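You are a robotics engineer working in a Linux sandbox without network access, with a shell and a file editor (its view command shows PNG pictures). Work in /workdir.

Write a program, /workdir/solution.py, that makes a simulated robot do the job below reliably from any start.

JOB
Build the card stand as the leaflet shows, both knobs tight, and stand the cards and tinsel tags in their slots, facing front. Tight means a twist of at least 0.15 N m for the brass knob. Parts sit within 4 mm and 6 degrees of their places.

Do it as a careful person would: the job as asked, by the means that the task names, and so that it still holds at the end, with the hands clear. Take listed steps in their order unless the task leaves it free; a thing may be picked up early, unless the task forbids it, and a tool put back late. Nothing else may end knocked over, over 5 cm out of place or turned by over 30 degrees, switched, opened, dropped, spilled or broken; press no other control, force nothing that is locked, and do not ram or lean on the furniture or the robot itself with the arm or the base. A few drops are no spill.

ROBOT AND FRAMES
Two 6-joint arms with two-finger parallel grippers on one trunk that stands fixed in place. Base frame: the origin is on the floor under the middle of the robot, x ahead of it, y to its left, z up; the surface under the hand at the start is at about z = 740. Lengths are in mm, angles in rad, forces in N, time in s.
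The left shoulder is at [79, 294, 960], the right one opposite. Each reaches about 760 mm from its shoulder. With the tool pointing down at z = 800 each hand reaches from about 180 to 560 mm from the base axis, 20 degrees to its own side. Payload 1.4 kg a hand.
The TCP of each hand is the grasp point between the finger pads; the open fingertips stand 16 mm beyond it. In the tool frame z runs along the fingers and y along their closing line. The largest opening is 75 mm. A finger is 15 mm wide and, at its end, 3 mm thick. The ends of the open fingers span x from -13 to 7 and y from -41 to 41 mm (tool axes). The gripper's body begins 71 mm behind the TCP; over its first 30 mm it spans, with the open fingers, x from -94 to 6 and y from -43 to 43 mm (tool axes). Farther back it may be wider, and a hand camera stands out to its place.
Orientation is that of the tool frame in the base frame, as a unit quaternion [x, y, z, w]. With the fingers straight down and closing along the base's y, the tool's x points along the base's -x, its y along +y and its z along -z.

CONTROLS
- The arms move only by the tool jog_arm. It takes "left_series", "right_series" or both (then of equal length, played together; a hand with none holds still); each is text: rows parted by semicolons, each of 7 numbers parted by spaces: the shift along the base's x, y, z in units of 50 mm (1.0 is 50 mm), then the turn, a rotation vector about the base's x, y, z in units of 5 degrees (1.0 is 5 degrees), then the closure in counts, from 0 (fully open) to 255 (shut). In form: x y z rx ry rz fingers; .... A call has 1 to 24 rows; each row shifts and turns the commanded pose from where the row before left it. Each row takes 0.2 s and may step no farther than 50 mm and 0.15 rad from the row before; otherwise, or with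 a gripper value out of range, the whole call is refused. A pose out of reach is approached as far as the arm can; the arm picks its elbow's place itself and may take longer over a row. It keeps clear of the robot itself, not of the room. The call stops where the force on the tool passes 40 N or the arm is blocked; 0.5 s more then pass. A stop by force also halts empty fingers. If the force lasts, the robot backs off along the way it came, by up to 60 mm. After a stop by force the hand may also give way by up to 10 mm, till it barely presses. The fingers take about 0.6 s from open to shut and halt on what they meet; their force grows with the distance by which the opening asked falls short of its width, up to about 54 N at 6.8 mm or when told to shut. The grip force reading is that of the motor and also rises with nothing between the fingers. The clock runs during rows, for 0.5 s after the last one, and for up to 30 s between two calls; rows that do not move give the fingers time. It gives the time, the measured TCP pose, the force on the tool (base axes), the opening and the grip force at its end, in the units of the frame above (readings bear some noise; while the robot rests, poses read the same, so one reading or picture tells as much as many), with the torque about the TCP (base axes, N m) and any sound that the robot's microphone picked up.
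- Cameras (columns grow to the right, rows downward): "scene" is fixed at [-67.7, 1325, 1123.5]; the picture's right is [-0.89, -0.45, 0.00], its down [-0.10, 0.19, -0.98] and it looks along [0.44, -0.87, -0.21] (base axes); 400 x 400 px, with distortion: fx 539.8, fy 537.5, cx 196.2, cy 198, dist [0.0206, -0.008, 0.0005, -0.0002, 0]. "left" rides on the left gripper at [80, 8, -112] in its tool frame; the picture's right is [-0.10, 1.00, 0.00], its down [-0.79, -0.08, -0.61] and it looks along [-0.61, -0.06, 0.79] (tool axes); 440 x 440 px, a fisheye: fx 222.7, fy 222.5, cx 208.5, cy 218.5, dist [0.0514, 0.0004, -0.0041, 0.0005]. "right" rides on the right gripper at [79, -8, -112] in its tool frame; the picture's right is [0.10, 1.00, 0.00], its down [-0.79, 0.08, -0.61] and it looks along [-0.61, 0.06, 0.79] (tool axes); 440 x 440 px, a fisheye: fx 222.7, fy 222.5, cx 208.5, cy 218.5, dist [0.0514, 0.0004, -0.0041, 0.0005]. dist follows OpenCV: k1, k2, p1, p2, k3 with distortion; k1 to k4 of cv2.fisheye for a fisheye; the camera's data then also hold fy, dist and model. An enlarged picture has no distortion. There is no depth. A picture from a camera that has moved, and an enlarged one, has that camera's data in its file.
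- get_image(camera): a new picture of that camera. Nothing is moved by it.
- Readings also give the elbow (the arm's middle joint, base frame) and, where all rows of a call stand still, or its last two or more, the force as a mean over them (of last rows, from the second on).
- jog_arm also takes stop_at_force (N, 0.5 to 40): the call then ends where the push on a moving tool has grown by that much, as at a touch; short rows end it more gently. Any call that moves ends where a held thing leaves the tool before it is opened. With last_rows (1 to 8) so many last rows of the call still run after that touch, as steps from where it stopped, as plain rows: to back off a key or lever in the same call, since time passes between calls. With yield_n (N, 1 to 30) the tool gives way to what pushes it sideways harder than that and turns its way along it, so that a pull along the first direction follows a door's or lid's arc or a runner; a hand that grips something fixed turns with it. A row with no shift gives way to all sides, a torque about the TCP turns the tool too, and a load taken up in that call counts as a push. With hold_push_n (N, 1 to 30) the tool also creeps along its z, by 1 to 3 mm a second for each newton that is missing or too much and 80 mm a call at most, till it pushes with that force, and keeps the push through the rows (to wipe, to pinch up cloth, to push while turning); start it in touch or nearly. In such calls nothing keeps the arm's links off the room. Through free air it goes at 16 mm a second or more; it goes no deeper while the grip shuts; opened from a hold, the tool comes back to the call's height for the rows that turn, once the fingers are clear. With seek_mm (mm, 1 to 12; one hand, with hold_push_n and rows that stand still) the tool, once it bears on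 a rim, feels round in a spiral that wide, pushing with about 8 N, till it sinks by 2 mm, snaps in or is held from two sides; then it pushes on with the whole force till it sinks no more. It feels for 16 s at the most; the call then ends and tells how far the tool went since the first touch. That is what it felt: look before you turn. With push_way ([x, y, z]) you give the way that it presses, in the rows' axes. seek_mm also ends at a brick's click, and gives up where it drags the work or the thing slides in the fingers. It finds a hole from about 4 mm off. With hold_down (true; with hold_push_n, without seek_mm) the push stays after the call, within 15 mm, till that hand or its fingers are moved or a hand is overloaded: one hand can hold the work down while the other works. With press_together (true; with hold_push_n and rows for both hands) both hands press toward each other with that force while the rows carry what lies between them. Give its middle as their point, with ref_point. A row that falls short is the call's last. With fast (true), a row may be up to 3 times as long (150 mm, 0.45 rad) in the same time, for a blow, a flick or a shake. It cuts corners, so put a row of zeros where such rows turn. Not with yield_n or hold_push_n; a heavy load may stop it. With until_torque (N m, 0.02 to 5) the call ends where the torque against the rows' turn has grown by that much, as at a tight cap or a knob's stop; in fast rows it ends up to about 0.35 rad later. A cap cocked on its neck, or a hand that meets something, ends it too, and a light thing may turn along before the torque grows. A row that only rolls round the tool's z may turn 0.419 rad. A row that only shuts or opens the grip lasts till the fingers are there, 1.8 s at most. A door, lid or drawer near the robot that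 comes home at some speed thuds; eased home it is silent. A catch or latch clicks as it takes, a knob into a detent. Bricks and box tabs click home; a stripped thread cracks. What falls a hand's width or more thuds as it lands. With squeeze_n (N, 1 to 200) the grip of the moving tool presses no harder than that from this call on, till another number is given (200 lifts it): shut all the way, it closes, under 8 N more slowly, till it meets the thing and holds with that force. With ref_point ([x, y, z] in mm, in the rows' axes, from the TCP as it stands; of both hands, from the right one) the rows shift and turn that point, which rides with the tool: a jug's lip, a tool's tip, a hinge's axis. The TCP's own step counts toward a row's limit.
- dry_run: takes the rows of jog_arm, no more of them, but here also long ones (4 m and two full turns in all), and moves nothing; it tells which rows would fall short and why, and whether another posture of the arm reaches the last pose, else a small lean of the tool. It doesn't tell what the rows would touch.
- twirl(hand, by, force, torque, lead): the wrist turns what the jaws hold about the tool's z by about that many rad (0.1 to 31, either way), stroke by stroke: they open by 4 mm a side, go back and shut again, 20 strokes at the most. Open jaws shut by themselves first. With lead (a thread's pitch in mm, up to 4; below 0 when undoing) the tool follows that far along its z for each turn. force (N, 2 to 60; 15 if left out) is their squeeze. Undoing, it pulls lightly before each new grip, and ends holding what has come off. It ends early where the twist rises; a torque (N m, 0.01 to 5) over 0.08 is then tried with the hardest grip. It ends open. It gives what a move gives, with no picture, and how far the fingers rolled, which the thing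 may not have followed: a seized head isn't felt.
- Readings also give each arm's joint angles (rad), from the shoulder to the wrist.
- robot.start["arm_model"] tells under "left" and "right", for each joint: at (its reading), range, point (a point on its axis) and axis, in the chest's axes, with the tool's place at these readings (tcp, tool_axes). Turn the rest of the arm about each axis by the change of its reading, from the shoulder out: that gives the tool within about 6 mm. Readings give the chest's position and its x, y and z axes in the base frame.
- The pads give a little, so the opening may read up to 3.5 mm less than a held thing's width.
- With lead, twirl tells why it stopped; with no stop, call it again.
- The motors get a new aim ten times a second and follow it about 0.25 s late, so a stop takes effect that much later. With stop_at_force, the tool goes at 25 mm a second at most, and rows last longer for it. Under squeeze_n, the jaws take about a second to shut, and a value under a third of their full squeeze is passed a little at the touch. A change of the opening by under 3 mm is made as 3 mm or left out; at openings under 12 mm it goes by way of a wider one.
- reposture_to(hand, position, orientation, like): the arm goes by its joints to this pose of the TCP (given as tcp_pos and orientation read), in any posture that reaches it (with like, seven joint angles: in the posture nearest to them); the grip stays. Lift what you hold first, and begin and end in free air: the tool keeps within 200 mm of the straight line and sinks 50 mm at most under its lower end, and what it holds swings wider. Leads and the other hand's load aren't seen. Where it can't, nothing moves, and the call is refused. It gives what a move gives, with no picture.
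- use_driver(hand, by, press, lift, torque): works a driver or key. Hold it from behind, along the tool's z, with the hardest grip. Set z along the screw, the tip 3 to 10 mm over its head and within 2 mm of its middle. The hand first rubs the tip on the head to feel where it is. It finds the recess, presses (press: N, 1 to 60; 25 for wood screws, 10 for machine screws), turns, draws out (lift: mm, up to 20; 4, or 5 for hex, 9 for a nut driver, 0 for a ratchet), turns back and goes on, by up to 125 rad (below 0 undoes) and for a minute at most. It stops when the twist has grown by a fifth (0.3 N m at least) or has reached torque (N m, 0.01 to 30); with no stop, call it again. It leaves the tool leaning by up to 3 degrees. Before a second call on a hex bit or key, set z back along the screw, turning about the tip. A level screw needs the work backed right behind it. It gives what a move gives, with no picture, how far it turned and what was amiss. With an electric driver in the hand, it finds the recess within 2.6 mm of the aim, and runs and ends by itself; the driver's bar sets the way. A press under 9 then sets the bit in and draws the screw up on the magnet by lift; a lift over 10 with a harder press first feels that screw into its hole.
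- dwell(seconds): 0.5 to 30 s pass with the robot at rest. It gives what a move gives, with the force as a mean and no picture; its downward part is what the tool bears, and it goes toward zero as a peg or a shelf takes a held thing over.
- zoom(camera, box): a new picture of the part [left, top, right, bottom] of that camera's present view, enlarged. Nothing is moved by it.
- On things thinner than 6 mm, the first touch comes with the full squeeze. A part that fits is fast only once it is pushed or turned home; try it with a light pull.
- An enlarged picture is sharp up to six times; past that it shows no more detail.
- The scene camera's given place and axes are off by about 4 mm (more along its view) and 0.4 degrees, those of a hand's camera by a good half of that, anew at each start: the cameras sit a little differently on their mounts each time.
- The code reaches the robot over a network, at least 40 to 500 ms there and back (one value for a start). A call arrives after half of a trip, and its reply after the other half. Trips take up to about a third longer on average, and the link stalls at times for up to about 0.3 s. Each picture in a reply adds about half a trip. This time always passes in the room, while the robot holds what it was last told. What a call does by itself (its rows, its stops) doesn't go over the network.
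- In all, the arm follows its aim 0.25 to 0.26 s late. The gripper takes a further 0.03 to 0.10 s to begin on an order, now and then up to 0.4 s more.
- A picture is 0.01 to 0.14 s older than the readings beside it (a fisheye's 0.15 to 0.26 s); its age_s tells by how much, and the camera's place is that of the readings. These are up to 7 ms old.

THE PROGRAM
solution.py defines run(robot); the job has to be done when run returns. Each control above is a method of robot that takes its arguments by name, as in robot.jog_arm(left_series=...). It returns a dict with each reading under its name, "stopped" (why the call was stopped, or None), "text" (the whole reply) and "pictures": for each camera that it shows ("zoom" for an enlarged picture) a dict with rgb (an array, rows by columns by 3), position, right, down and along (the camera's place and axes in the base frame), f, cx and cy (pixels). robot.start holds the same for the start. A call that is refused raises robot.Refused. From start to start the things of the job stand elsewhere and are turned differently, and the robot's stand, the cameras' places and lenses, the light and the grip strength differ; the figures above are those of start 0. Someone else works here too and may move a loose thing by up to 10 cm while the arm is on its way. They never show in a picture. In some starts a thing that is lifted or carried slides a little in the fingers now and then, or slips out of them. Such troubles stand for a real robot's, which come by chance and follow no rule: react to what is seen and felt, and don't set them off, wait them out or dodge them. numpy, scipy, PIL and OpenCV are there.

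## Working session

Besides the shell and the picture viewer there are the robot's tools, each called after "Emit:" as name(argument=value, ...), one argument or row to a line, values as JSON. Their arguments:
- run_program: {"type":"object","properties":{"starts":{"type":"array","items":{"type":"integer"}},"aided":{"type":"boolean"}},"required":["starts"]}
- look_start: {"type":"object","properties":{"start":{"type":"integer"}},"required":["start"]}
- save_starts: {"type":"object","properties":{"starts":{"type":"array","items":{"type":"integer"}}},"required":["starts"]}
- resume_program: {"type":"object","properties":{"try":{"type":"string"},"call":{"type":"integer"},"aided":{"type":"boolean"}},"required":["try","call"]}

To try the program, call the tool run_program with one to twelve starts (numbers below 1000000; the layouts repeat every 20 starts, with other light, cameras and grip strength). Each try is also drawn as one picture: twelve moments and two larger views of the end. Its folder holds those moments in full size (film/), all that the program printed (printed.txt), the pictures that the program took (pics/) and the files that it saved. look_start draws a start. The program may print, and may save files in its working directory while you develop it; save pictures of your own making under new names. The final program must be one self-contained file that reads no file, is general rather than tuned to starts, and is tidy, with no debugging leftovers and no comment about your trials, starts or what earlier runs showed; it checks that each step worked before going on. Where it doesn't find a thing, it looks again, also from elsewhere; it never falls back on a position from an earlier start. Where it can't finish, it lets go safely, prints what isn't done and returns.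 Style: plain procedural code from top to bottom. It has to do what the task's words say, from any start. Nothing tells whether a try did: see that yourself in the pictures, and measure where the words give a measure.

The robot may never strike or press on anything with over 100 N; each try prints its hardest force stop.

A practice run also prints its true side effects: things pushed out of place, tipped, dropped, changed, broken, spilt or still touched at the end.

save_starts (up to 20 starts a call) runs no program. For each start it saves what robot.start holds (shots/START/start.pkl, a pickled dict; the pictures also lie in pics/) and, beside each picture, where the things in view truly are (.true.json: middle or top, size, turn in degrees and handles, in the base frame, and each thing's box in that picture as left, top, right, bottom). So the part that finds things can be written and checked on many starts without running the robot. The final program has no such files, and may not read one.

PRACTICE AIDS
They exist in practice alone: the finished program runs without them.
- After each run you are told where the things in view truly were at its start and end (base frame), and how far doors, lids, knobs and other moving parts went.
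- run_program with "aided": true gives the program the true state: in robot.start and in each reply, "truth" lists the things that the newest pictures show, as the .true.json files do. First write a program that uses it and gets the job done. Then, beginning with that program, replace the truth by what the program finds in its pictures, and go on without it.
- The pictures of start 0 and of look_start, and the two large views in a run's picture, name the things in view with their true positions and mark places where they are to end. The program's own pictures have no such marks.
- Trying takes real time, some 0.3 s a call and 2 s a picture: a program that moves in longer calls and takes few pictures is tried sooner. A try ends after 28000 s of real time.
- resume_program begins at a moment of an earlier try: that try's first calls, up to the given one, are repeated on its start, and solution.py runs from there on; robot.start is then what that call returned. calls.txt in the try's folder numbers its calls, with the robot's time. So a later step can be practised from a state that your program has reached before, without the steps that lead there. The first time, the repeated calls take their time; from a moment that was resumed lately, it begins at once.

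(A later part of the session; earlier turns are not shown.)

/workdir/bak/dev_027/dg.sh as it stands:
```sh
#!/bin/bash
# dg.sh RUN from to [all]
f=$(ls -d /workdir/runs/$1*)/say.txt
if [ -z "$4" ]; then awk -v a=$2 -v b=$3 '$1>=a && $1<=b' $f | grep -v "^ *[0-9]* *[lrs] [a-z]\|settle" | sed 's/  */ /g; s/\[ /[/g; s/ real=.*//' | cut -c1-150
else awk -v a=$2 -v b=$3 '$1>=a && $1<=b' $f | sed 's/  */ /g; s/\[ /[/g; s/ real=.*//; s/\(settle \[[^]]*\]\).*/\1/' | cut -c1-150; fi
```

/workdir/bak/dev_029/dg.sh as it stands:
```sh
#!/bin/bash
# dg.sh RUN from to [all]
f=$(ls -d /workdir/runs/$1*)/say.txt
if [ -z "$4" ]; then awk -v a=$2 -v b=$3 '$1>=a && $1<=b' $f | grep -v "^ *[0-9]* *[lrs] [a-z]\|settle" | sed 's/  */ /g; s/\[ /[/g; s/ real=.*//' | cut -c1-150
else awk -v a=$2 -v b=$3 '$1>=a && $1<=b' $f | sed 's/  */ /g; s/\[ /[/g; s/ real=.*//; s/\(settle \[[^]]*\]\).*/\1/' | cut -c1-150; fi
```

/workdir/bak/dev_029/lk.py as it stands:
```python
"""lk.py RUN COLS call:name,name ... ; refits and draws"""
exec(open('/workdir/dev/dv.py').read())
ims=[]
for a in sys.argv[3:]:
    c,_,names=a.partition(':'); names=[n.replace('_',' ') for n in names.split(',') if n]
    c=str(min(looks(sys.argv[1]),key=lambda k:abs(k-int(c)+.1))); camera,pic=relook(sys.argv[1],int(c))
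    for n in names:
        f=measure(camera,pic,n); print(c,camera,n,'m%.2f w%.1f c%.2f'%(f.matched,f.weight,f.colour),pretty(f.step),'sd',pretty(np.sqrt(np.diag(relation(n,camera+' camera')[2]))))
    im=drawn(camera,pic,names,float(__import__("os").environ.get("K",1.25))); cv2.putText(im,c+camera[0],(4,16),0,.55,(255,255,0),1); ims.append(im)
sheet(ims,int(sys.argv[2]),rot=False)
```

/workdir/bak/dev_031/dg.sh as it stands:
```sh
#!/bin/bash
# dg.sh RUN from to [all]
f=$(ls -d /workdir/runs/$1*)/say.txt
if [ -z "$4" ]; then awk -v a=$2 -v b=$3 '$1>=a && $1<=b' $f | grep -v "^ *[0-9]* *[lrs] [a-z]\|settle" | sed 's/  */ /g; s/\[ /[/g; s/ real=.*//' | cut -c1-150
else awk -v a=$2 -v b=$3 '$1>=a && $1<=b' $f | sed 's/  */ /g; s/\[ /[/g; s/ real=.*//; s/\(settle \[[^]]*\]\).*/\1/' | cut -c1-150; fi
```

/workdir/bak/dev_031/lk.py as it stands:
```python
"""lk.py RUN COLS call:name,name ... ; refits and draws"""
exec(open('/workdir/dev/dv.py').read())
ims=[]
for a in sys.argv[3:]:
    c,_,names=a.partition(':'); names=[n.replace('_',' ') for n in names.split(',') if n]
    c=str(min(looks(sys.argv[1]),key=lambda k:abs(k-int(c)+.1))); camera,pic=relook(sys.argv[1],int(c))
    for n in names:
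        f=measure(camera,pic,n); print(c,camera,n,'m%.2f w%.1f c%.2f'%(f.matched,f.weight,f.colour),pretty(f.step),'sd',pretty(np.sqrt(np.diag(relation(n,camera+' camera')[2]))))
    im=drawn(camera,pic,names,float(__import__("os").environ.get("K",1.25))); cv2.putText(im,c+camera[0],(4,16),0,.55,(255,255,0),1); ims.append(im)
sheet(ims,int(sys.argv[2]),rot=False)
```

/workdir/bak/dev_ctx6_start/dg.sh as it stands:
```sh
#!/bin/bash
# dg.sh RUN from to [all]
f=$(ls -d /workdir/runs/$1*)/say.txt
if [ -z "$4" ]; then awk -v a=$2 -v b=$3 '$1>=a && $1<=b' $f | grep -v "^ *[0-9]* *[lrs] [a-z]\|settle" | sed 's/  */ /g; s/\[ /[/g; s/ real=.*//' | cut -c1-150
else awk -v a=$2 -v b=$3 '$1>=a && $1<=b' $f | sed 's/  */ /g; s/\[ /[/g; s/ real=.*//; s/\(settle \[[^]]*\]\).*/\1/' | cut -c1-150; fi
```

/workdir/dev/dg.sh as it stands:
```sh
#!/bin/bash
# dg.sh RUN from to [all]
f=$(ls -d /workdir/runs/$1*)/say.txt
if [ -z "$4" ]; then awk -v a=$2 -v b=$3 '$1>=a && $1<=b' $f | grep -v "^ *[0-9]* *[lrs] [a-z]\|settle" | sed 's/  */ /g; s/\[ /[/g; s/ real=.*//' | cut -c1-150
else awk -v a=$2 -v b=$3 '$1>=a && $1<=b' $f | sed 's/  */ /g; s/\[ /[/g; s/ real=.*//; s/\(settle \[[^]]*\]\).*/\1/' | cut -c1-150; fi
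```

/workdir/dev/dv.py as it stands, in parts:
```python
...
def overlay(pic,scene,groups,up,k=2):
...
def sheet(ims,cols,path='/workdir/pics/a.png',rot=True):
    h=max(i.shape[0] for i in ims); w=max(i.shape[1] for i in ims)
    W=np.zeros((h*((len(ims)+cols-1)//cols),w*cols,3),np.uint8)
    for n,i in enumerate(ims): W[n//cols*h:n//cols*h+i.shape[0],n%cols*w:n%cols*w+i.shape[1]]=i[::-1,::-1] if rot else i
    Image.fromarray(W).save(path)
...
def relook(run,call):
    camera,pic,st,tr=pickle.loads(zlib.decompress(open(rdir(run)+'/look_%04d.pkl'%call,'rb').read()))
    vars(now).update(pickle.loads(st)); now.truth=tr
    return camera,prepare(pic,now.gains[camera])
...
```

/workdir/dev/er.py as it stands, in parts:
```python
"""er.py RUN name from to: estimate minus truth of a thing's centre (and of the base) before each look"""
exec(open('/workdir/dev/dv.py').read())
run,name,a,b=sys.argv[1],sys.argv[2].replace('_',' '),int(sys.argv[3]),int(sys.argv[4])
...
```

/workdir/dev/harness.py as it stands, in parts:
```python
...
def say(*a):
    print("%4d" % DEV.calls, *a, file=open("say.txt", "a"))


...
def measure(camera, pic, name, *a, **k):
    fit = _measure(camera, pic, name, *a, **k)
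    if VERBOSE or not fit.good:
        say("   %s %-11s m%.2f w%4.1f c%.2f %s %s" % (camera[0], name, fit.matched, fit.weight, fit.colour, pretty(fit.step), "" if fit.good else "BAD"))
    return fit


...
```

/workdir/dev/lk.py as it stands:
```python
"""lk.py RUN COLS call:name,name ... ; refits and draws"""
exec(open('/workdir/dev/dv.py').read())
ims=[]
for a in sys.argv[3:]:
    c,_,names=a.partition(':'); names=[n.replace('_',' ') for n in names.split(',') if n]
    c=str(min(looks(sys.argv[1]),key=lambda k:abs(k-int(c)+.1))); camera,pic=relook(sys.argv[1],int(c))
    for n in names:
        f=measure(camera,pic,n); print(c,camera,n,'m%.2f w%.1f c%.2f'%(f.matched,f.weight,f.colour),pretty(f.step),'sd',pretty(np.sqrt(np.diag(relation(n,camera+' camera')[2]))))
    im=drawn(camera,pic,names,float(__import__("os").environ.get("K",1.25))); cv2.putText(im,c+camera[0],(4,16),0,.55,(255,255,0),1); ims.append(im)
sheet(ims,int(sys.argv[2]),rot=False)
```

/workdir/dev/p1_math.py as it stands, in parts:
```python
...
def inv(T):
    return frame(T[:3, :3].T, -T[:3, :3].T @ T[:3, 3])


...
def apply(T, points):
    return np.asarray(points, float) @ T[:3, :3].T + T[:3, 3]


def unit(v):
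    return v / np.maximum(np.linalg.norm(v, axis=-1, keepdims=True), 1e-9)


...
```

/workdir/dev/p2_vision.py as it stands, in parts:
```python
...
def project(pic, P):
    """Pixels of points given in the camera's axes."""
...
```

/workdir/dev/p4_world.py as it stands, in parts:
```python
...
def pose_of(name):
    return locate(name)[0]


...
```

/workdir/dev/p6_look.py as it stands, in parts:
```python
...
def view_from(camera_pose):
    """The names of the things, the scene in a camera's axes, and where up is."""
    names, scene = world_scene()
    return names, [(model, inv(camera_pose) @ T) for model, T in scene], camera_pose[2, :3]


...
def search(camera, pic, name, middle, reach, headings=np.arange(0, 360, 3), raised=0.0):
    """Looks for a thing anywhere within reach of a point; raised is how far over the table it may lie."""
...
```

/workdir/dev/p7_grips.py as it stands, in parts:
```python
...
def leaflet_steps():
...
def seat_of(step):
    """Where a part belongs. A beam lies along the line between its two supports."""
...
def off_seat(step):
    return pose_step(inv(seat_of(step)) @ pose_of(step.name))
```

View /workdir/pics/a.png

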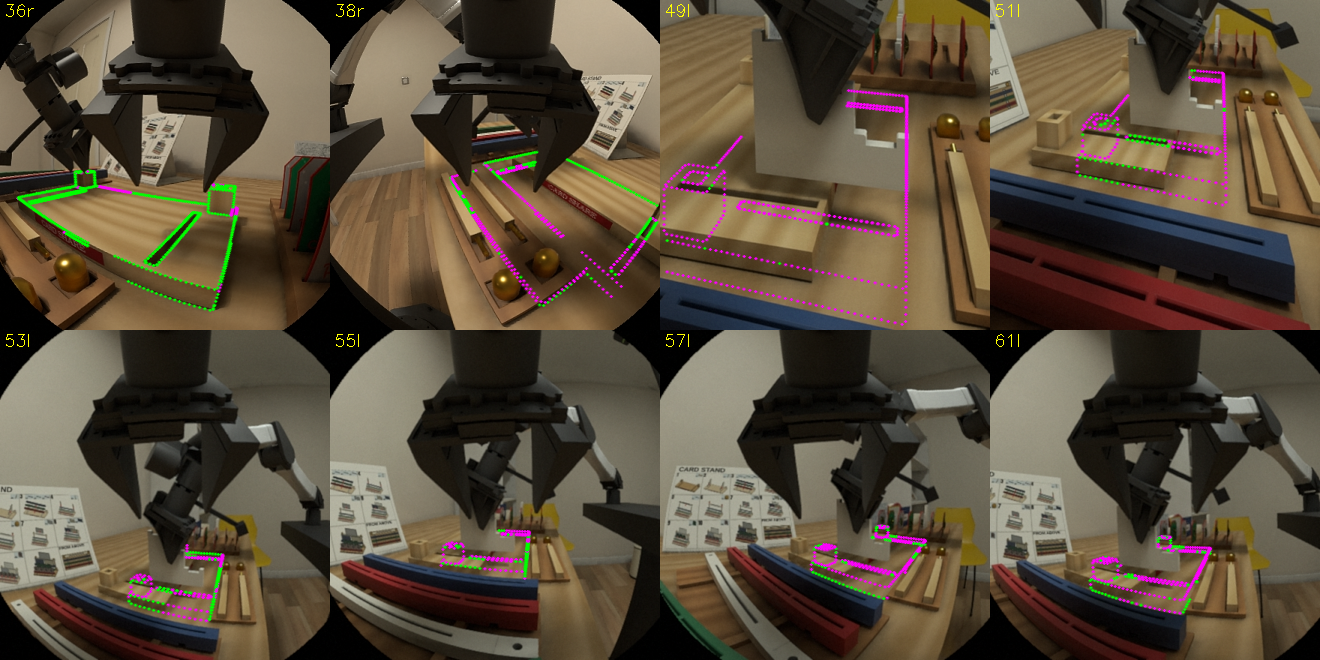

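```bash
cd /workdir/dev; cat ../runs/03[02]*/say.txt | awk '($3=="base"||$3=="rack"||($3=="post"&&$4=="tray")) && /m0\.|m1\./ {n=$3; for(i=4;i<=6;i++) if($i~/^m[01]\./) m=substr($i,2); w=$0; sub(/.* w */,"",w); if (w+0>10) h[n" "int(m*20)/20]++} END{for(k in h) print k,h[k]}' | sort | awk '{printf "%s:%s=%s ",$1,$2,$3}'; echo; grep -h "TROUBLE\|==" ../runs/032_start62/say.txt | sed 's/ real=.*//' | tail -12 | cut -c1-60 | tr '\n' ';'; echo;  ./dg.sh 032_start62 335 420 | grep "close_on\|glide\|circle\|gap" | cut -c1-100 | head -24
```

```text
base:0.15=1 base:0.2=1 base:0.25=5 base:0.3=7 base:0.35=9 base:0.4=15 base:0.45=17 base:0.5=19 base:0.55=22 base:0.6=37 base:0.65=44 base:0.7=61 base:0.75=90 base:0.8=97 base:0.85=94 base:0.9=49 base:0.95=13 post:0.4=1 post:0.5=2 post:0.55=2 post:0.6=7 post:0.65=9 post:0.7=9 post:0.75=14 post:0.8=4 post:0.85=11 post:0.9=3 post:0.95=1 rack:0.45=1 rack:0.55=1 rack:0.65=5 rack:0.7=10 rack:0.75=24 rack:0.8=23 rack:0.85=19 rack:0.9=8 rack:0.95=2 
 445 TROUBLE knob 0 the knob 0 does not catch the thread; 448 == do_step knob 0 t=943; 578 TROUBLE knob 0 the knob 0 does not catch the thread; 581 == do_step knob 0 t=1185; 717 TROUBLE knob 0 the knob 0 does not catch the thread; 720 == do_step knob 0 t=1447; 783 TROUBLE knob 0 a pose is out of reach; 786 == do_step knob 0 t=1566; 810 == tighten knob 0 t=1612; 957 == do_step knob 1 t=1944;1003 == tighten knob 1 t=2029;1133 == end t=2349;
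 335 circle 0 [2.4 -1.4 31.8] ang -0.5 j6 0.06 -0.03 24.0 
 342 glide [0.6 -0.6 4.9 | 0.2 0.0 -0.1] [4.9 5. ] [4.7, -2.0, 1.0]
 343 circle -85 [1.2 6. 4.7] ang -83.5 j6 -0.09 0.04 24.0 
 344 circle -85 [3.7 3.1 20.5] ang -84.3 j6 -0.05 0.06 24.0 
 345 gap l [7. 8.9 14. ] -0.3 ['m0.98 w15', 'm0.96 w61'] [12.1]
 346 gap r [2.2 5. 15.9] -0.2 ['m1.00 w6', 'm0.91 w31'] [12.1 17.1]
 348 circle 0 [2.3 -2.3 30.9] ang -0.9 j6 0.07 -0.08 24.0 
 352 glide [-0.7 1.4 5.3 | 0.2 0.4 -0.1] [5.2 5.3] [1.3, -0.1, -0.3]
 353 circle -85 [1.4 5.9 5. ] ang -83.6 j6 -0.07 0.03 24.0 
 354 circle -85 [4. 2.7 20.6] ang -84.3 j6 -0.05 0.02 24.0 
 355 gap l [7.4 7.9 14. ] -0.3 ['m0.98 w15', 'm0.96 w62'] [12.4]
 356 gap r [2.8 4.4 16.1] -0.2 ['m0.92 w6', 'm0.90 w31'] [12.4 17.3]
 358 circle 0 [1.4 -2.3 30.6] ang -0.6 j6 0.04 -0.05 24.0 
 363 glide [-1.8 -0.1 6.2 | 0.2 0.3 -0.1] [6.1 6.2] [3.3, -2.5, 0.7]
 364 circle -85 [0.2 7.5 5.4] ang -83.1 j6 -0.12 0.04 24.0 
 365 circle -85 [4.1 2.8 20.4] ang -84.3 j6 -0.06 0.07 24.0 
 366 gap l [7.2 7.6 13.1] -0.2 ['m0.94 w15', 'm0.97 w53'] [11.8]
 367 gap r [4.1 4.8 14.5] -0.2 ['m0.85 w7', 'm0.94 w31'] [11.8 16. ]
 369 circle 0 [1.3 -2.6 31.4] ang -0.7 j6 0.04 -0.05 24.0 
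 373 glide [1.2 -0.5 5.9 | 0.2 0.0 0.0] [5.9 5.9] [4.2, -2.3, 0.8]
 374 circle -85 [2.4 5.9 5.5] ang -83.3 j6 -0.10 0.05 24.0 
 375 circle -85 [4.9 2.1 22.1] ang -84.2 j6 -0.06 0.05 24.0 
 376 gap l [8.2 7. 15.2] -0.2 ['m0.96 w15', 'm0.96 w52'] [14.1]
 377 gap r [5. 4.4 16.6] -0.2 ['m0.92 w6', 'm0.94 w31'] [14.1 18.1]
```

```bash
cd /workdir/dev; ./dg.sh 032_start62 305 343 all | grep -v "^ *[0-9]* *[lr] base" | cut -c1-100 | head -44; ls ../runs/032_start62 | grep "look_03[1-4]" | tr '\n' ' '; K=0.75 python3 lk.py 032_start62 4 325:knob_0,bar,post_0 326:knob_0,bar,post_0 332:knob_0,bar 333:knob_0,bar >/dev/null
```

```text
 309 l bar m0.91 w24.5 c0.85 [1.4 6.1 0.0 | -0.4 -0.5 -0.4] 
 309 l post 0 m0.55 w 7.9 c0.33 [-0.0 2.4 -4.4 | -1.9 -0.1 0.3] 
 309 l knob 0 m0.96 w16.9 c0.61 [0.3 0.2 -0.2 | -0.0 -0.3 -0.0] 
 310 r bar m0.97 w28.8 c0.81 [-1.3 1.6 -2.2 | 0.1 0.3 0.2] 
 310 r post 0 m0.73 w 7.9 c0.78 [1.0 -0.6 -0.6 | -0.3 0.3 -0.7] 
 310 r knob 0 m0.83 w 7.2 c0.61 [1.3 -0.3 -0.5 | 0.1 -0.5 -0.1] 
 310 doubt 1.5183202678599241
 311 r bar m0.97 w29.0 c0.82 [-0.1 0.5 -0.2 | -0.0 0.1 -0.0] 
 311 r post 0 m0.74 w 8.1 c0.79 [0.2 0.1 0.0 | -0.0 0.0 -0.8] 
 311 r knob 0 m0.89 w 6.7 c0.61 [0.3 -0.0 -0.2 | 0.0 -0.0 -0.0] 
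 311 doubt 1.3311932727201665
 312 r bar m0.97 w29.0 c0.83 [-0.0 0.4 -0.2 | -0.0 0.0 -0.0] 
 312 r post 0 m0.86 w 8.1 c0.79 [0.2 0.2 -0.0 | -0.0 0.0 -0.9] 
 312 r knob 0 m0.83 w 7.2 c0.65 [0.2 -0.0 -0.1 | 0.0 -0.0 -0.0] 
 312 doubt 1.2483305068632602
 313 settle [-2.3 2.6 -1.7 | 0.4 0.8 0.1]
 314 l bar m0.88 w21.7 c0.78 [0.5 3.1 0.4 | -0.0 0.3 0.1] 
 314 l post 0 m0.74 w 7.7 c0.71 [0.1 -1.1 -3.4 | -1.9 2.6 -1.3] 
 314 l knob 0 m0.97 w16.9 c0.64 [-0.3 0.1 0.3 | 0.1 0.1 -0.1] 
 315 r bar m0.95 w31.2 c0.80 [-0.0 0.9 0.1 | 0.2 0.1 -0.0] 
 315 r post 0 m0.98 w 5.5 c0.82 [0.5 0.5 2.1 | -2.4 0.1 -0.7] 
 315 r knob 0 m0.82 w 7.0 c0.66 [0.5 -0.3 -0.0 | 0.0 -0.1 -0.1] 
 316 settle [-1.6 1.1 -1.4 | 0.3 0.2 -0.1]
 317 settle [3.1 -1.9 5.4 | -0.6 -1.1 0.2]
 318 settle [2.1 -1.9 4.9 | -0.4 -1.0 -0.3]
 319 glide [0.2 -0.1 6.2 | -0.1 -0.1 0.3] [6.3 6.2] [4.4, -2.7, 1.4]
 320 circle -90 [2. 8.8 5.1] ang -88.5 j6 -0.07 0.05 24.0 
 321 circle -90 [3.7 4. 17.9] ang -89.3 j6 -0.05 0.02 24.0 
 322 gap l [3.1 9. 11.3] -0.3 ['m1.00 w15', 'm0.89 w24'] [9.]
 323 gap r [-0.1 6.5 12.6] -0.2 ['m0.95 w6', 'm0.90 w30'] [9. 13.8]
 325 circle 0 [1.8 0. 27.8] ang -0.6 j6 0.07 -0.06 24.0 
 326 settle [0.5 -1.3 4.2 | -0.2 -0.6 -0.1]
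 327 settle [-0.7 -0.0 -0.5 | -0.1 0.0 0.1]
 328 settle [0.7 -0.2 -0.2 | 0.0 -0.1 0.1]
 329 glide [-1.6 0.8 6.3 | 0.2 0.2 -0.0] [6.2 6.3] [4.8, -2.4, 1.3]
 330 circle -90 [2.4 9.2 5.1] ang -88.4 j6 -0.05 0.06 24.0 
 331 circle -90 [5.3 2.9 21.5] ang -89.2 j6 -0.05 0.05 24.0 
 332 gap l [4.4 9.1 14.5] -0.3 ['m0.94 w15', 'm0.89 w30'] [12.2]
 333 gap r [1. 6.2 15.7] -0.2 ['m0.89 w7', 'm0.90 w30'] [12.2 17. ]
 335 circle 0 [2.4 -1.4 31.8] ang -0.5 j6 0.06 -0.03 24.0 
 336 settle [-1.0 -0.6 -1.1 | 0.0 0.2 -0.2]
 337 l bar m0.51 w31.5 c0.70 [-0.6 0.5 0.6 | -0.2 -0.0 -0.2] 
 337 l post 0 m0.56 w 4.0 c0.27 [0.2 0.4 -0.3 | -0.8 0.7 -0.7] 
 337 l knob 0 m0.89 w16.4 c0.61 [-0.2 0.0 0.2 | -0.1 -0.1 0.0] 
look_0310.pkl look_0311.pkl look_0312.pkl look_0314.pkl look_0315.pkl look_0322.pkl look_0323.pkl look_0332.pkl look_0333.pkl look_0337.pkl look_0338.pkl look_0345.pkl look_0346.pkl 
```

View /workdir/pics/a.png

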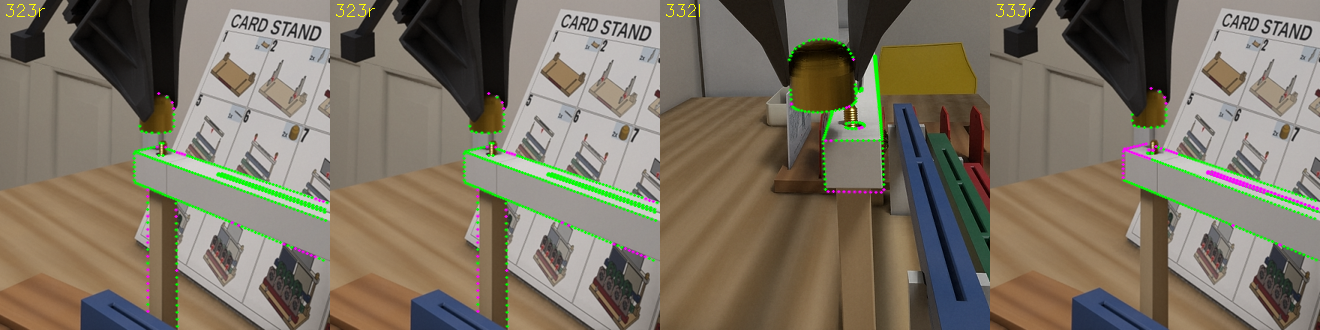

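```bash
cd /workdir/dev; cat > /tmp/q.py <<'E'
exec(open('/workdir/dev/dv.py').read())
ims=[]; run=sys.argv[1]
for c in map(int,sys.argv[2:]):
    camera,pic=relook(run,c)
    st=[s for s in leaflet_steps() if s.name=="knob 0"][0]
    for n in ("bar","post 0","knob 0"): measure(camera,pic,n)
    eye=pose_of(camera+" camera"); s=seat_of(st)
    print(c,camera,'sight',unit((inv(s)@eye)[:3,3]).round(2),'dist %.0f'%np.linalg.norm((s-eye)[:3,3]),'knob',off_seat(st)[:3].round(1),'hole-stud',(apply(inv(s),apply(pose_of("bar"),(0,148*np.sign(pose_of("bar")[1,1]),20)))).round(1))
    k=4; names,scene,up=view_from(eye)
    im=overlay(pic,scene,[[names.index(n)] for n in ("bar","post 0","knob 0")],up,k)
    u,v=(project(pic,apply(inv(eye),s[None,:3,3]+(0,0,8)))[0]*k).astype(int); h=int(pic['f']/np.linalg.norm((s-eye)[:3,3])*k*32)
    im=np.pad(im,((h,h),(h,h),(0,0)))[v:v+2*h,u:u+2*h][::-1,::-1]
    im=cv2.resize(im,(330,330),interpolation=cv2.INTER_AREA); cv2.putText(im,str(c)+camera[0],(4,16),0,.55,(255,255,0),1); ims.append(im)
sheet(ims,4,rot=False)
E
cp /tmp/q.py kn.py; python3 kn.py 032_start62 314 315 337 338 460 461 796 797; ./dg.sh 032_start62 783 810 | cut -c1-100
```

```text
314 left sight [-0.93 -0.17  0.33] dist 161 knob [-5.5 -8.  15.4] hole-stud [-7.4 -1.5  6.7]
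315 right sight [-0.62 -0.76  0.2 ] dist 586 knob [ -3.3 -13.3  12.6] hole-stud [-6.  -6.7  4.3]
337 left sight [-0.92 -0.15  0.35] dist 157 knob [-1.7 -4.  12.4] hole-stud [-8.6 -9.9  4.5]
338 right sight [-0.63 -0.76  0.17] dist 592 knob [-5.3 -3.7 10.9] hole-stud [-9.2 -9.5  1.3]
 783 TROUBLE knob 0 a pose is out of reach
 784 refind base
 786 == do_step knob 0 t=1566
 791 doubt 1.6292163271075057
 792 doubt 1.46977818095979
 793 doubt 1.4147012146246734
 801 glide [1.5 0.6 7.9 | 0.1 -0.3 0.3] [7.9 7.9] [0.7, -1.6, 4.0]
 802 circle -90 [1.6 2.7 7.6] ang -88.6 j6 -0.12 0.07 24.0 
 803 circle -90 [3. 2. 11.1] ang -89.0 j6 -0.11 0.02 24.0 
 804 gap l [0.4 0.7 5.2] -0.2 ['m0.90 w16', 'm0.81 w26'] [5.]
 805 gap r [0.1 1.2 6. ] -0.3 ['m0.81 w9', 'm0.80 w37'] [5. 6.4]
 806 circle -90 [3.8 1.7 8.9] ang -89.1 j6 -0.11 0.03 24.0 
 809 circle 0 [4.6 -2. 15.6] ang -0.1 j6 0.04 -0.11 44.0 
 810 == tighten knob 0 t=1612
 810 range 25 -90 [0.7 0.1 -0.7]Traceback (most recent call last):
  File "/workdir/dev/kn.py", line 4, in <module>
    camera,pic=relook(run,c)
               ~~~~~~^^^^^^^
  File "<string>", line 48, in relook
FileNotFoundError: [Errno 2] No such file or directory: '/workdir/runs/032_start62/look_0460.pkl'
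```

View /workdir/pics/a.png

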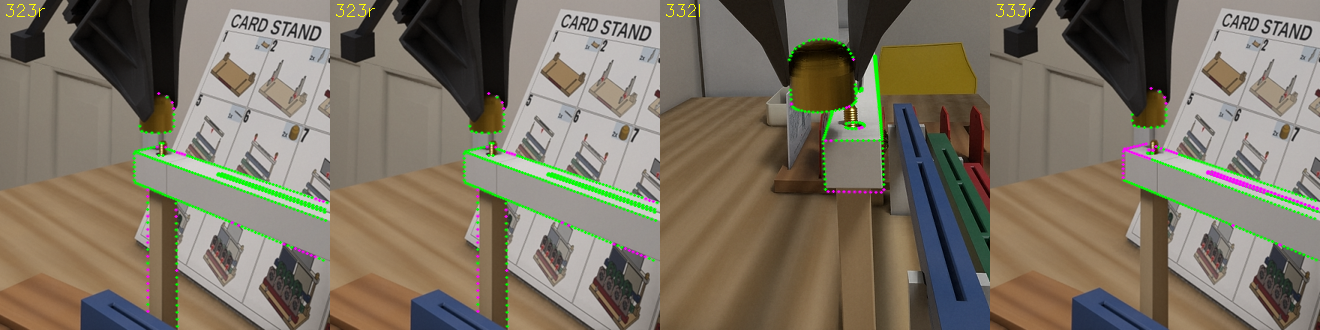

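```bash
cd /workdir/dev; cat > st.py <<'E'
"""st.py RUN: attempts per step (way-ins), T = troubles"""
import sys,glob,re
for d in sorted(glob.glob('/workdir/runs/%s*'%sys.argv[1])):
    out=[];cur=None
    for l in open(d+'/say.txt'):
        m=re.search(r'== do_step (.*) t=',l)
        if m and (not out or out[-1][0]!=m.group(1)): out.append([m.group(1),0,0,0])
        if not out: continue
        if ' way_in' in l: out[-1][1]+=1
        elif ' glide ' in l: out[-1][3]+=1
        if 'TROUBLE' in l: out[-1][2]+=1
    print(d[-8:],' '.join('%s:%d%s'%(n[0]+n.split()[-1][0] if ' ' in n else n,w or g,'T'*t) for n,w,t,g in out))
E
python3 st.py 030; python3 st.py 032; grep -n "def play_of" -A16 p4_world.py | cut -d- -f2-; ./dg.sh 032_start60 200 420 | grep "insert\|glide\|seated\|TROUB\|doubt" | sed -n '/insert.*post 1/,$p' | head -42 | cut -c1-100
```

```text
_start40 s0:3 s1:3 rr:20 gr:2 br:2 p0:4 p1:4 bar:5 k0:11 k1:2TTT wc:0TTTTTTT
_start41 s0:3 s1:3 rr:4 gr:33T br:2 p0:4 p1:22 bar:3 k0:1 k1:0T
_start48 s0:3 s1:5 rr:2 gr:2 br:4 p0:19 p1:4 bar:21T k0:1 k1:0
_start49 s0:3 s1:3 rr:2T gr:2 br:18 p0:4 p1:4 bar:10 k0:3TTTTT k1:0TTT
_start54 s0:3 s1:7 rr:2 gr:2 br:2 p0:4 p1:4 bar:3 k0:1 k1:1TT wc:0TTTTTTTTTTTT
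_start59 s0:3 s1:3 rr:17T gr:4 br:8 p0:4 p1:24 bar:3 k0:3 k1:0
_start60 s0:3 s1:3 rr:2 gr:2 br:2 p0:4 p1:46TT bar:10 k0:4 k1:1
_start61 s0:3 s1:3 rr:4 gr:2 br:2T p0:4 p1:29T bar:3 k0:2 k1:1
_start62 s0:3 s1:3 rr:2 gr:2 br:2 p0:4 p1:7 bar:5 k0:42TTTT k1:3
_start69 s0:3 s1:3 rr:2 gr:2T br:5 p0:4 p1:4 bar:5 k0:1 k1:1T
_start73 s0:3T s1:3 rr:2 gr:2 br:5 p0:4 p1:4 bar:24T k0:6 k1:1
_start74 s0:3TTTTTTT s1:3 rr:2 gr:2 br:2 p0:15TT p1:4 bar:3 k0:3TTTTTTTT
107:def play_of(name):
    """How a thing may move unnoticed: in the fingers, on the table, or in its slot."""
    thing = now.things[name]
    if thing.parent in HANDS:
        turn = adjoint(inv(thing.pose) @ PAD)
        return turn @ spread((2, 0.05, 2), (0.05, 4, 0.05)) @ turn.T
    if thing.parent is None:
        turn = adjoint(inv(frame(thing.pose[:3, :3])))
        return turn @ spread((4, 4, 0.1 if thing.kind == "base" else 4), (0.02, 0.02, 1.2) if thing.kind == "base" else 1.5) @ turn.T
    return spread((1, 2, 3), (2, 2.5, 1))


def attach(name, parent):
    """The thing rides on another parent from now on."""
    thing = now.things[name]
    thing.pose, slope, _ = relation(name, parent)
    thing.parent = parent
 229 == insert right post 1 t=533
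 234 doubt 1.2702982712458544
 235 doubt 0.9982614579582918
 236 doubt 0.9451247276736481
 241 glide [-0.9 -2.8 25.8 | 8.0 8.3 0.5] [26.8 28.7] [3.8, 1.0, 1.7]
 242 glide [23.6 -27.7 25.3 | 5.3 5.5 -0.5] [25.9 27.2] [-4.0, -0.2, -0.4]
 243 glide [5.4 -3.8 36.6 | -0.0 -0.0 -0.6] [36.6 36.6] [-2.4, -1.2, 0.5]
 247 glide [-1.2 -3.2 24.7 | 7.8 8.5 0.5] [25.7 27.6] [4.6, 1.1, 0.7]
 248 glide [23.0 -27.3 24.9 | 5.4 5.7 -0.5] [25.6 26.9] [-4.3, -0.5, 0.0]
 249 glide [4.6 -5.0 37.5 | -0.2 -0.0 -0.7] [37.5 37.4] [-0.6, -0.6, 0.7]
 256 glide [-1.2 -2.8 28.7 | 7.9 8.3 0.5] [29.7 31.6] [2.4, 0.6, 1.1]
 257 glide [23.1 -27.1 25.4 | 5.5 5.7 -0.4] [26.1 27.4] [-5.9, -0.5, 0.5]
 258 glide [2.4 -4.2 35.6 | -0.2 0.3 -0.4] [35.6 35.6] [-2.2, -0.9, -0.7]
 261 glide [-0.5 -2.0 26.6 | 7.9 8.4 0.6] [27.6 29.5] [5.9, 0.1, 1.5]
 262 glide [24.1 -27.1 24.5 | 5.2 5.7 -0.3] [25.2 26.5] [-8.4, -1.1, -0.4]
 263 glide [3.1 -2.9 33.5 | -0.1 0.5 -0.5] [33.5 33.5] [0.1, 0.1, 0.7]
 270 glide [-1.8 -2.8 25.7 | 7.9 8.4 0.4] [26.7 28.6] [6.1, 0.8, 3.0]
 271 glide [25.0 -27.8 24.3 | 5.2 5.7 -0.5] [25. 26.3] [-4.7, -0.7, 0.4]
 272 glide [2.2 -4.6 33.1 | -0.4 0.5 -0.5] [33.1 33.1] [-0.3, 0.1, -0.3]
 276 glide [-2.7 -3.5 25.4 | 7.9 8.7 0.6] [26.5 28.4] [4.6, 0.3, 1.7]
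 277 glide [25.9 -27.9 23.7 | 5.1 5.7 -0.6] [24.4 25.6] [-3.8, -0.7, 0.0]
 278 glide [2.9 -5.6 33.6 | -0.3 0.6 -0.6] [33.6 33.5] [-1.9, -0.9, 0.5]
 284 glide [1.1 -1.2 29.3 | 7.9 7.9 0.5] [30.3 32.2] [4.9, -0.1, 1.4]
 285 glide [25.8 -23.5 28.8 | 5.6 5.0 -0.3] [29.4 30.7] [-0.1, 0.8, 2.0]
 286 glide [4.8 -1.9 37.0 | -0.0 0.2 -0.6] [37. 37.] [-3.7, -2.3, -0.7]
 286 TROUBLE post 1 the post 1 does not go in
 289 == insert right post 1 t=694
 293 doubt 1.6200204970681995
 294 doubt 1.332483477618961
 295 doubt 1.2599859690814468
 301 glide [17.1 -3.2 46.8 | 8.4 5.2 0.5] [47.4 49.5] [3.0, -1.7, 9.6]
 302 glide [25.8 -9.4 45.7 | 8.1 4.6 0.0] [46.3 48.3] [-5.0, 0.6, 5.4]
 303 glide [18.2 3.0 49.7 | 1.1 -2.4 -0.7] [49.5 49.8] [3.6, 1.9, 4.2]
 306 glide [15.4 0.7 45.6 | 8.6 5.3 0.8] [46.2 48.3] [2.0, -0.4, 8.4]
 307 glide [25.1 -4.8 43.8 | 8.7 4.7 0.2] [44.4 46.5] [-2.0, 1.1, 3.3]
 308 glide [17.7 4.8 48.2 | 1.4 -2.3 -0.4] [48.1 48.4] [2.1, 1.1, 1.7]
 314 glide [-8.4 -0.6 24.7 | -8.5 9.5 -0.3] [27.9 25.8] [2.2, 1.0, 1.5]
 315 glide [-5.9 13.9 20.4 | -7.0 10.1 0.4] [23.4 21.7] [-6.6, -3.1, 0.0]
 316 glide [-5.2 4.6 39.2 | 0.3 0.7 0.7] [39.2 39.3] [0.1, 1.2, -0.1]
 319 glide [15.7 0.5 45.1 | 8.6 5.3 0.8] [45.7 47.8] [2.0, -1.2, 6.6]
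 320 glide [20.6 -5.5 44.5 | 8.3 5.1 0.2] [45.1 47.2] [-3.7, 0.6, 3.8]
 321 glide [11.6 2.4 48.3 | 1.0 -1.5 -0.6] [48.2 48.5] [2.7, 1.1, 1.6]
```

```bash
cd /workdir/dev; ./dg.sh 032_start60 214 243 all | grep -v "settle" | cut -c1-100; ls ../runs/032_start60 | grep "look_02[2-5]" | tr '\n' ' ';  K=0.75 python3 lk.py 032_start60 4 233:post_1,base 234:post_1,base 238:post_1,base 239:post_1,base >/dev/null
```

```text
 216 l post tray m0.89 w24.8 c0.68 [0.2 0.2 0.3 | 0.0 0.1 0.2] 
 216 l post 1 m0.90 w10.4 c0.63 [0.3 0.2 -0.6 | -0.1 0.1 -0.0] 
 216 close_on left post 1 pad [0. 7. 80.] z [0. -1. 0.]
 220 hand_over left
 223 l post 1 m0.97 w11.9 c0.72 [0.1 -0.8 1.5 | -0.5 -0.1 -0.1] 
 224 r post 1 m0.82 w18.2 c0.66 [2.5 2.1 -2.1 | 0.1 0.1 -0.0] 
 224 close_on right post 1 pad [0. 0. 150.] z [0. -0.5 -0.9]
 229 == insert right post 1 t=533
 233 r base m0.43 w 3.1 c0.74 [0.0 0.4 0.1 | 0.0 -0.0 -0.0] BAD
 233 r post 1 m0.89 w13.8 c0.73 [-3.7 -1.0 -0.9 | -0.3 1.1 -0.1] 
 234 l base m0.86 w20.6 c0.54 [-0.6 -0.3 0.3 | -0.0 0.1 -0.0] 
 234 l post 1 m0.94 w 6.3 c0.92 [-0.9 -0.5 0.5 | -0.1 0.3 0.1] 
 234 doubt 1.2702982712458544
 235 l base m0.73 w27.8 c0.55 [-0.2 0.3 -0.0 | 0.1 -0.0 -0.1] 
 235 l post 1 m0.85 w 6.8 c0.93 [-0.6 -0.3 0.2 | -0.0 0.1 0.1] 
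 235 doubt 0.9982614579582918
 236 l base m0.76 w27.4 c0.51 [-0.0 0.3 0.1 | 0.0 -0.0 -0.1] 
 236 l post 1 m0.84 w 6.8 c0.94 [-0.1 -0.0 -0.1 | 0.0 -0.0 0.1] 
 236 doubt 0.9451247276736481
 238 r base m0.62 w18.2 c0.50 [0.5 1.6 1.0 | 0.1 0.0 0.0] 
 238 slid post 1
 238 r post 1 m0.93 w10.6 c0.83 [1.2 1.1 -0.0 | 0.1 1.4 -2.0] 
 239 l base m0.79 w22.5 c0.54 [-0.1 0.4 0.1 | 0.0 -0.0 -0.0] 
 239 l post 1 m0.85 w 5.1 c0.86 [-1.1 -0.1 0.2 | 0.2 -1.8 0.8] 
 241 glide [-0.9 -2.8 25.8 | 8.0 8.3 0.5] [26.8 28.7] [3.8, 1.0, 1.7]
 242 glide [23.6 -27.7 25.3 | 5.3 5.5 -0.5] [25.9 27.2] [-4.0, -0.2, -0.4]
 243 glide [5.4 -3.8 36.6 | -0.0 -0.0 -0.6] [36.6 36.6] [-2.4, -1.2, 0.5]
look_0223.pkl look_0224.pkl look_0233.pkl look_0234.pkl look_0235.pkl look_0236.pkl look_0238.pkl look_0239.pkl look_0252.pkl look_0253.pkl 
```

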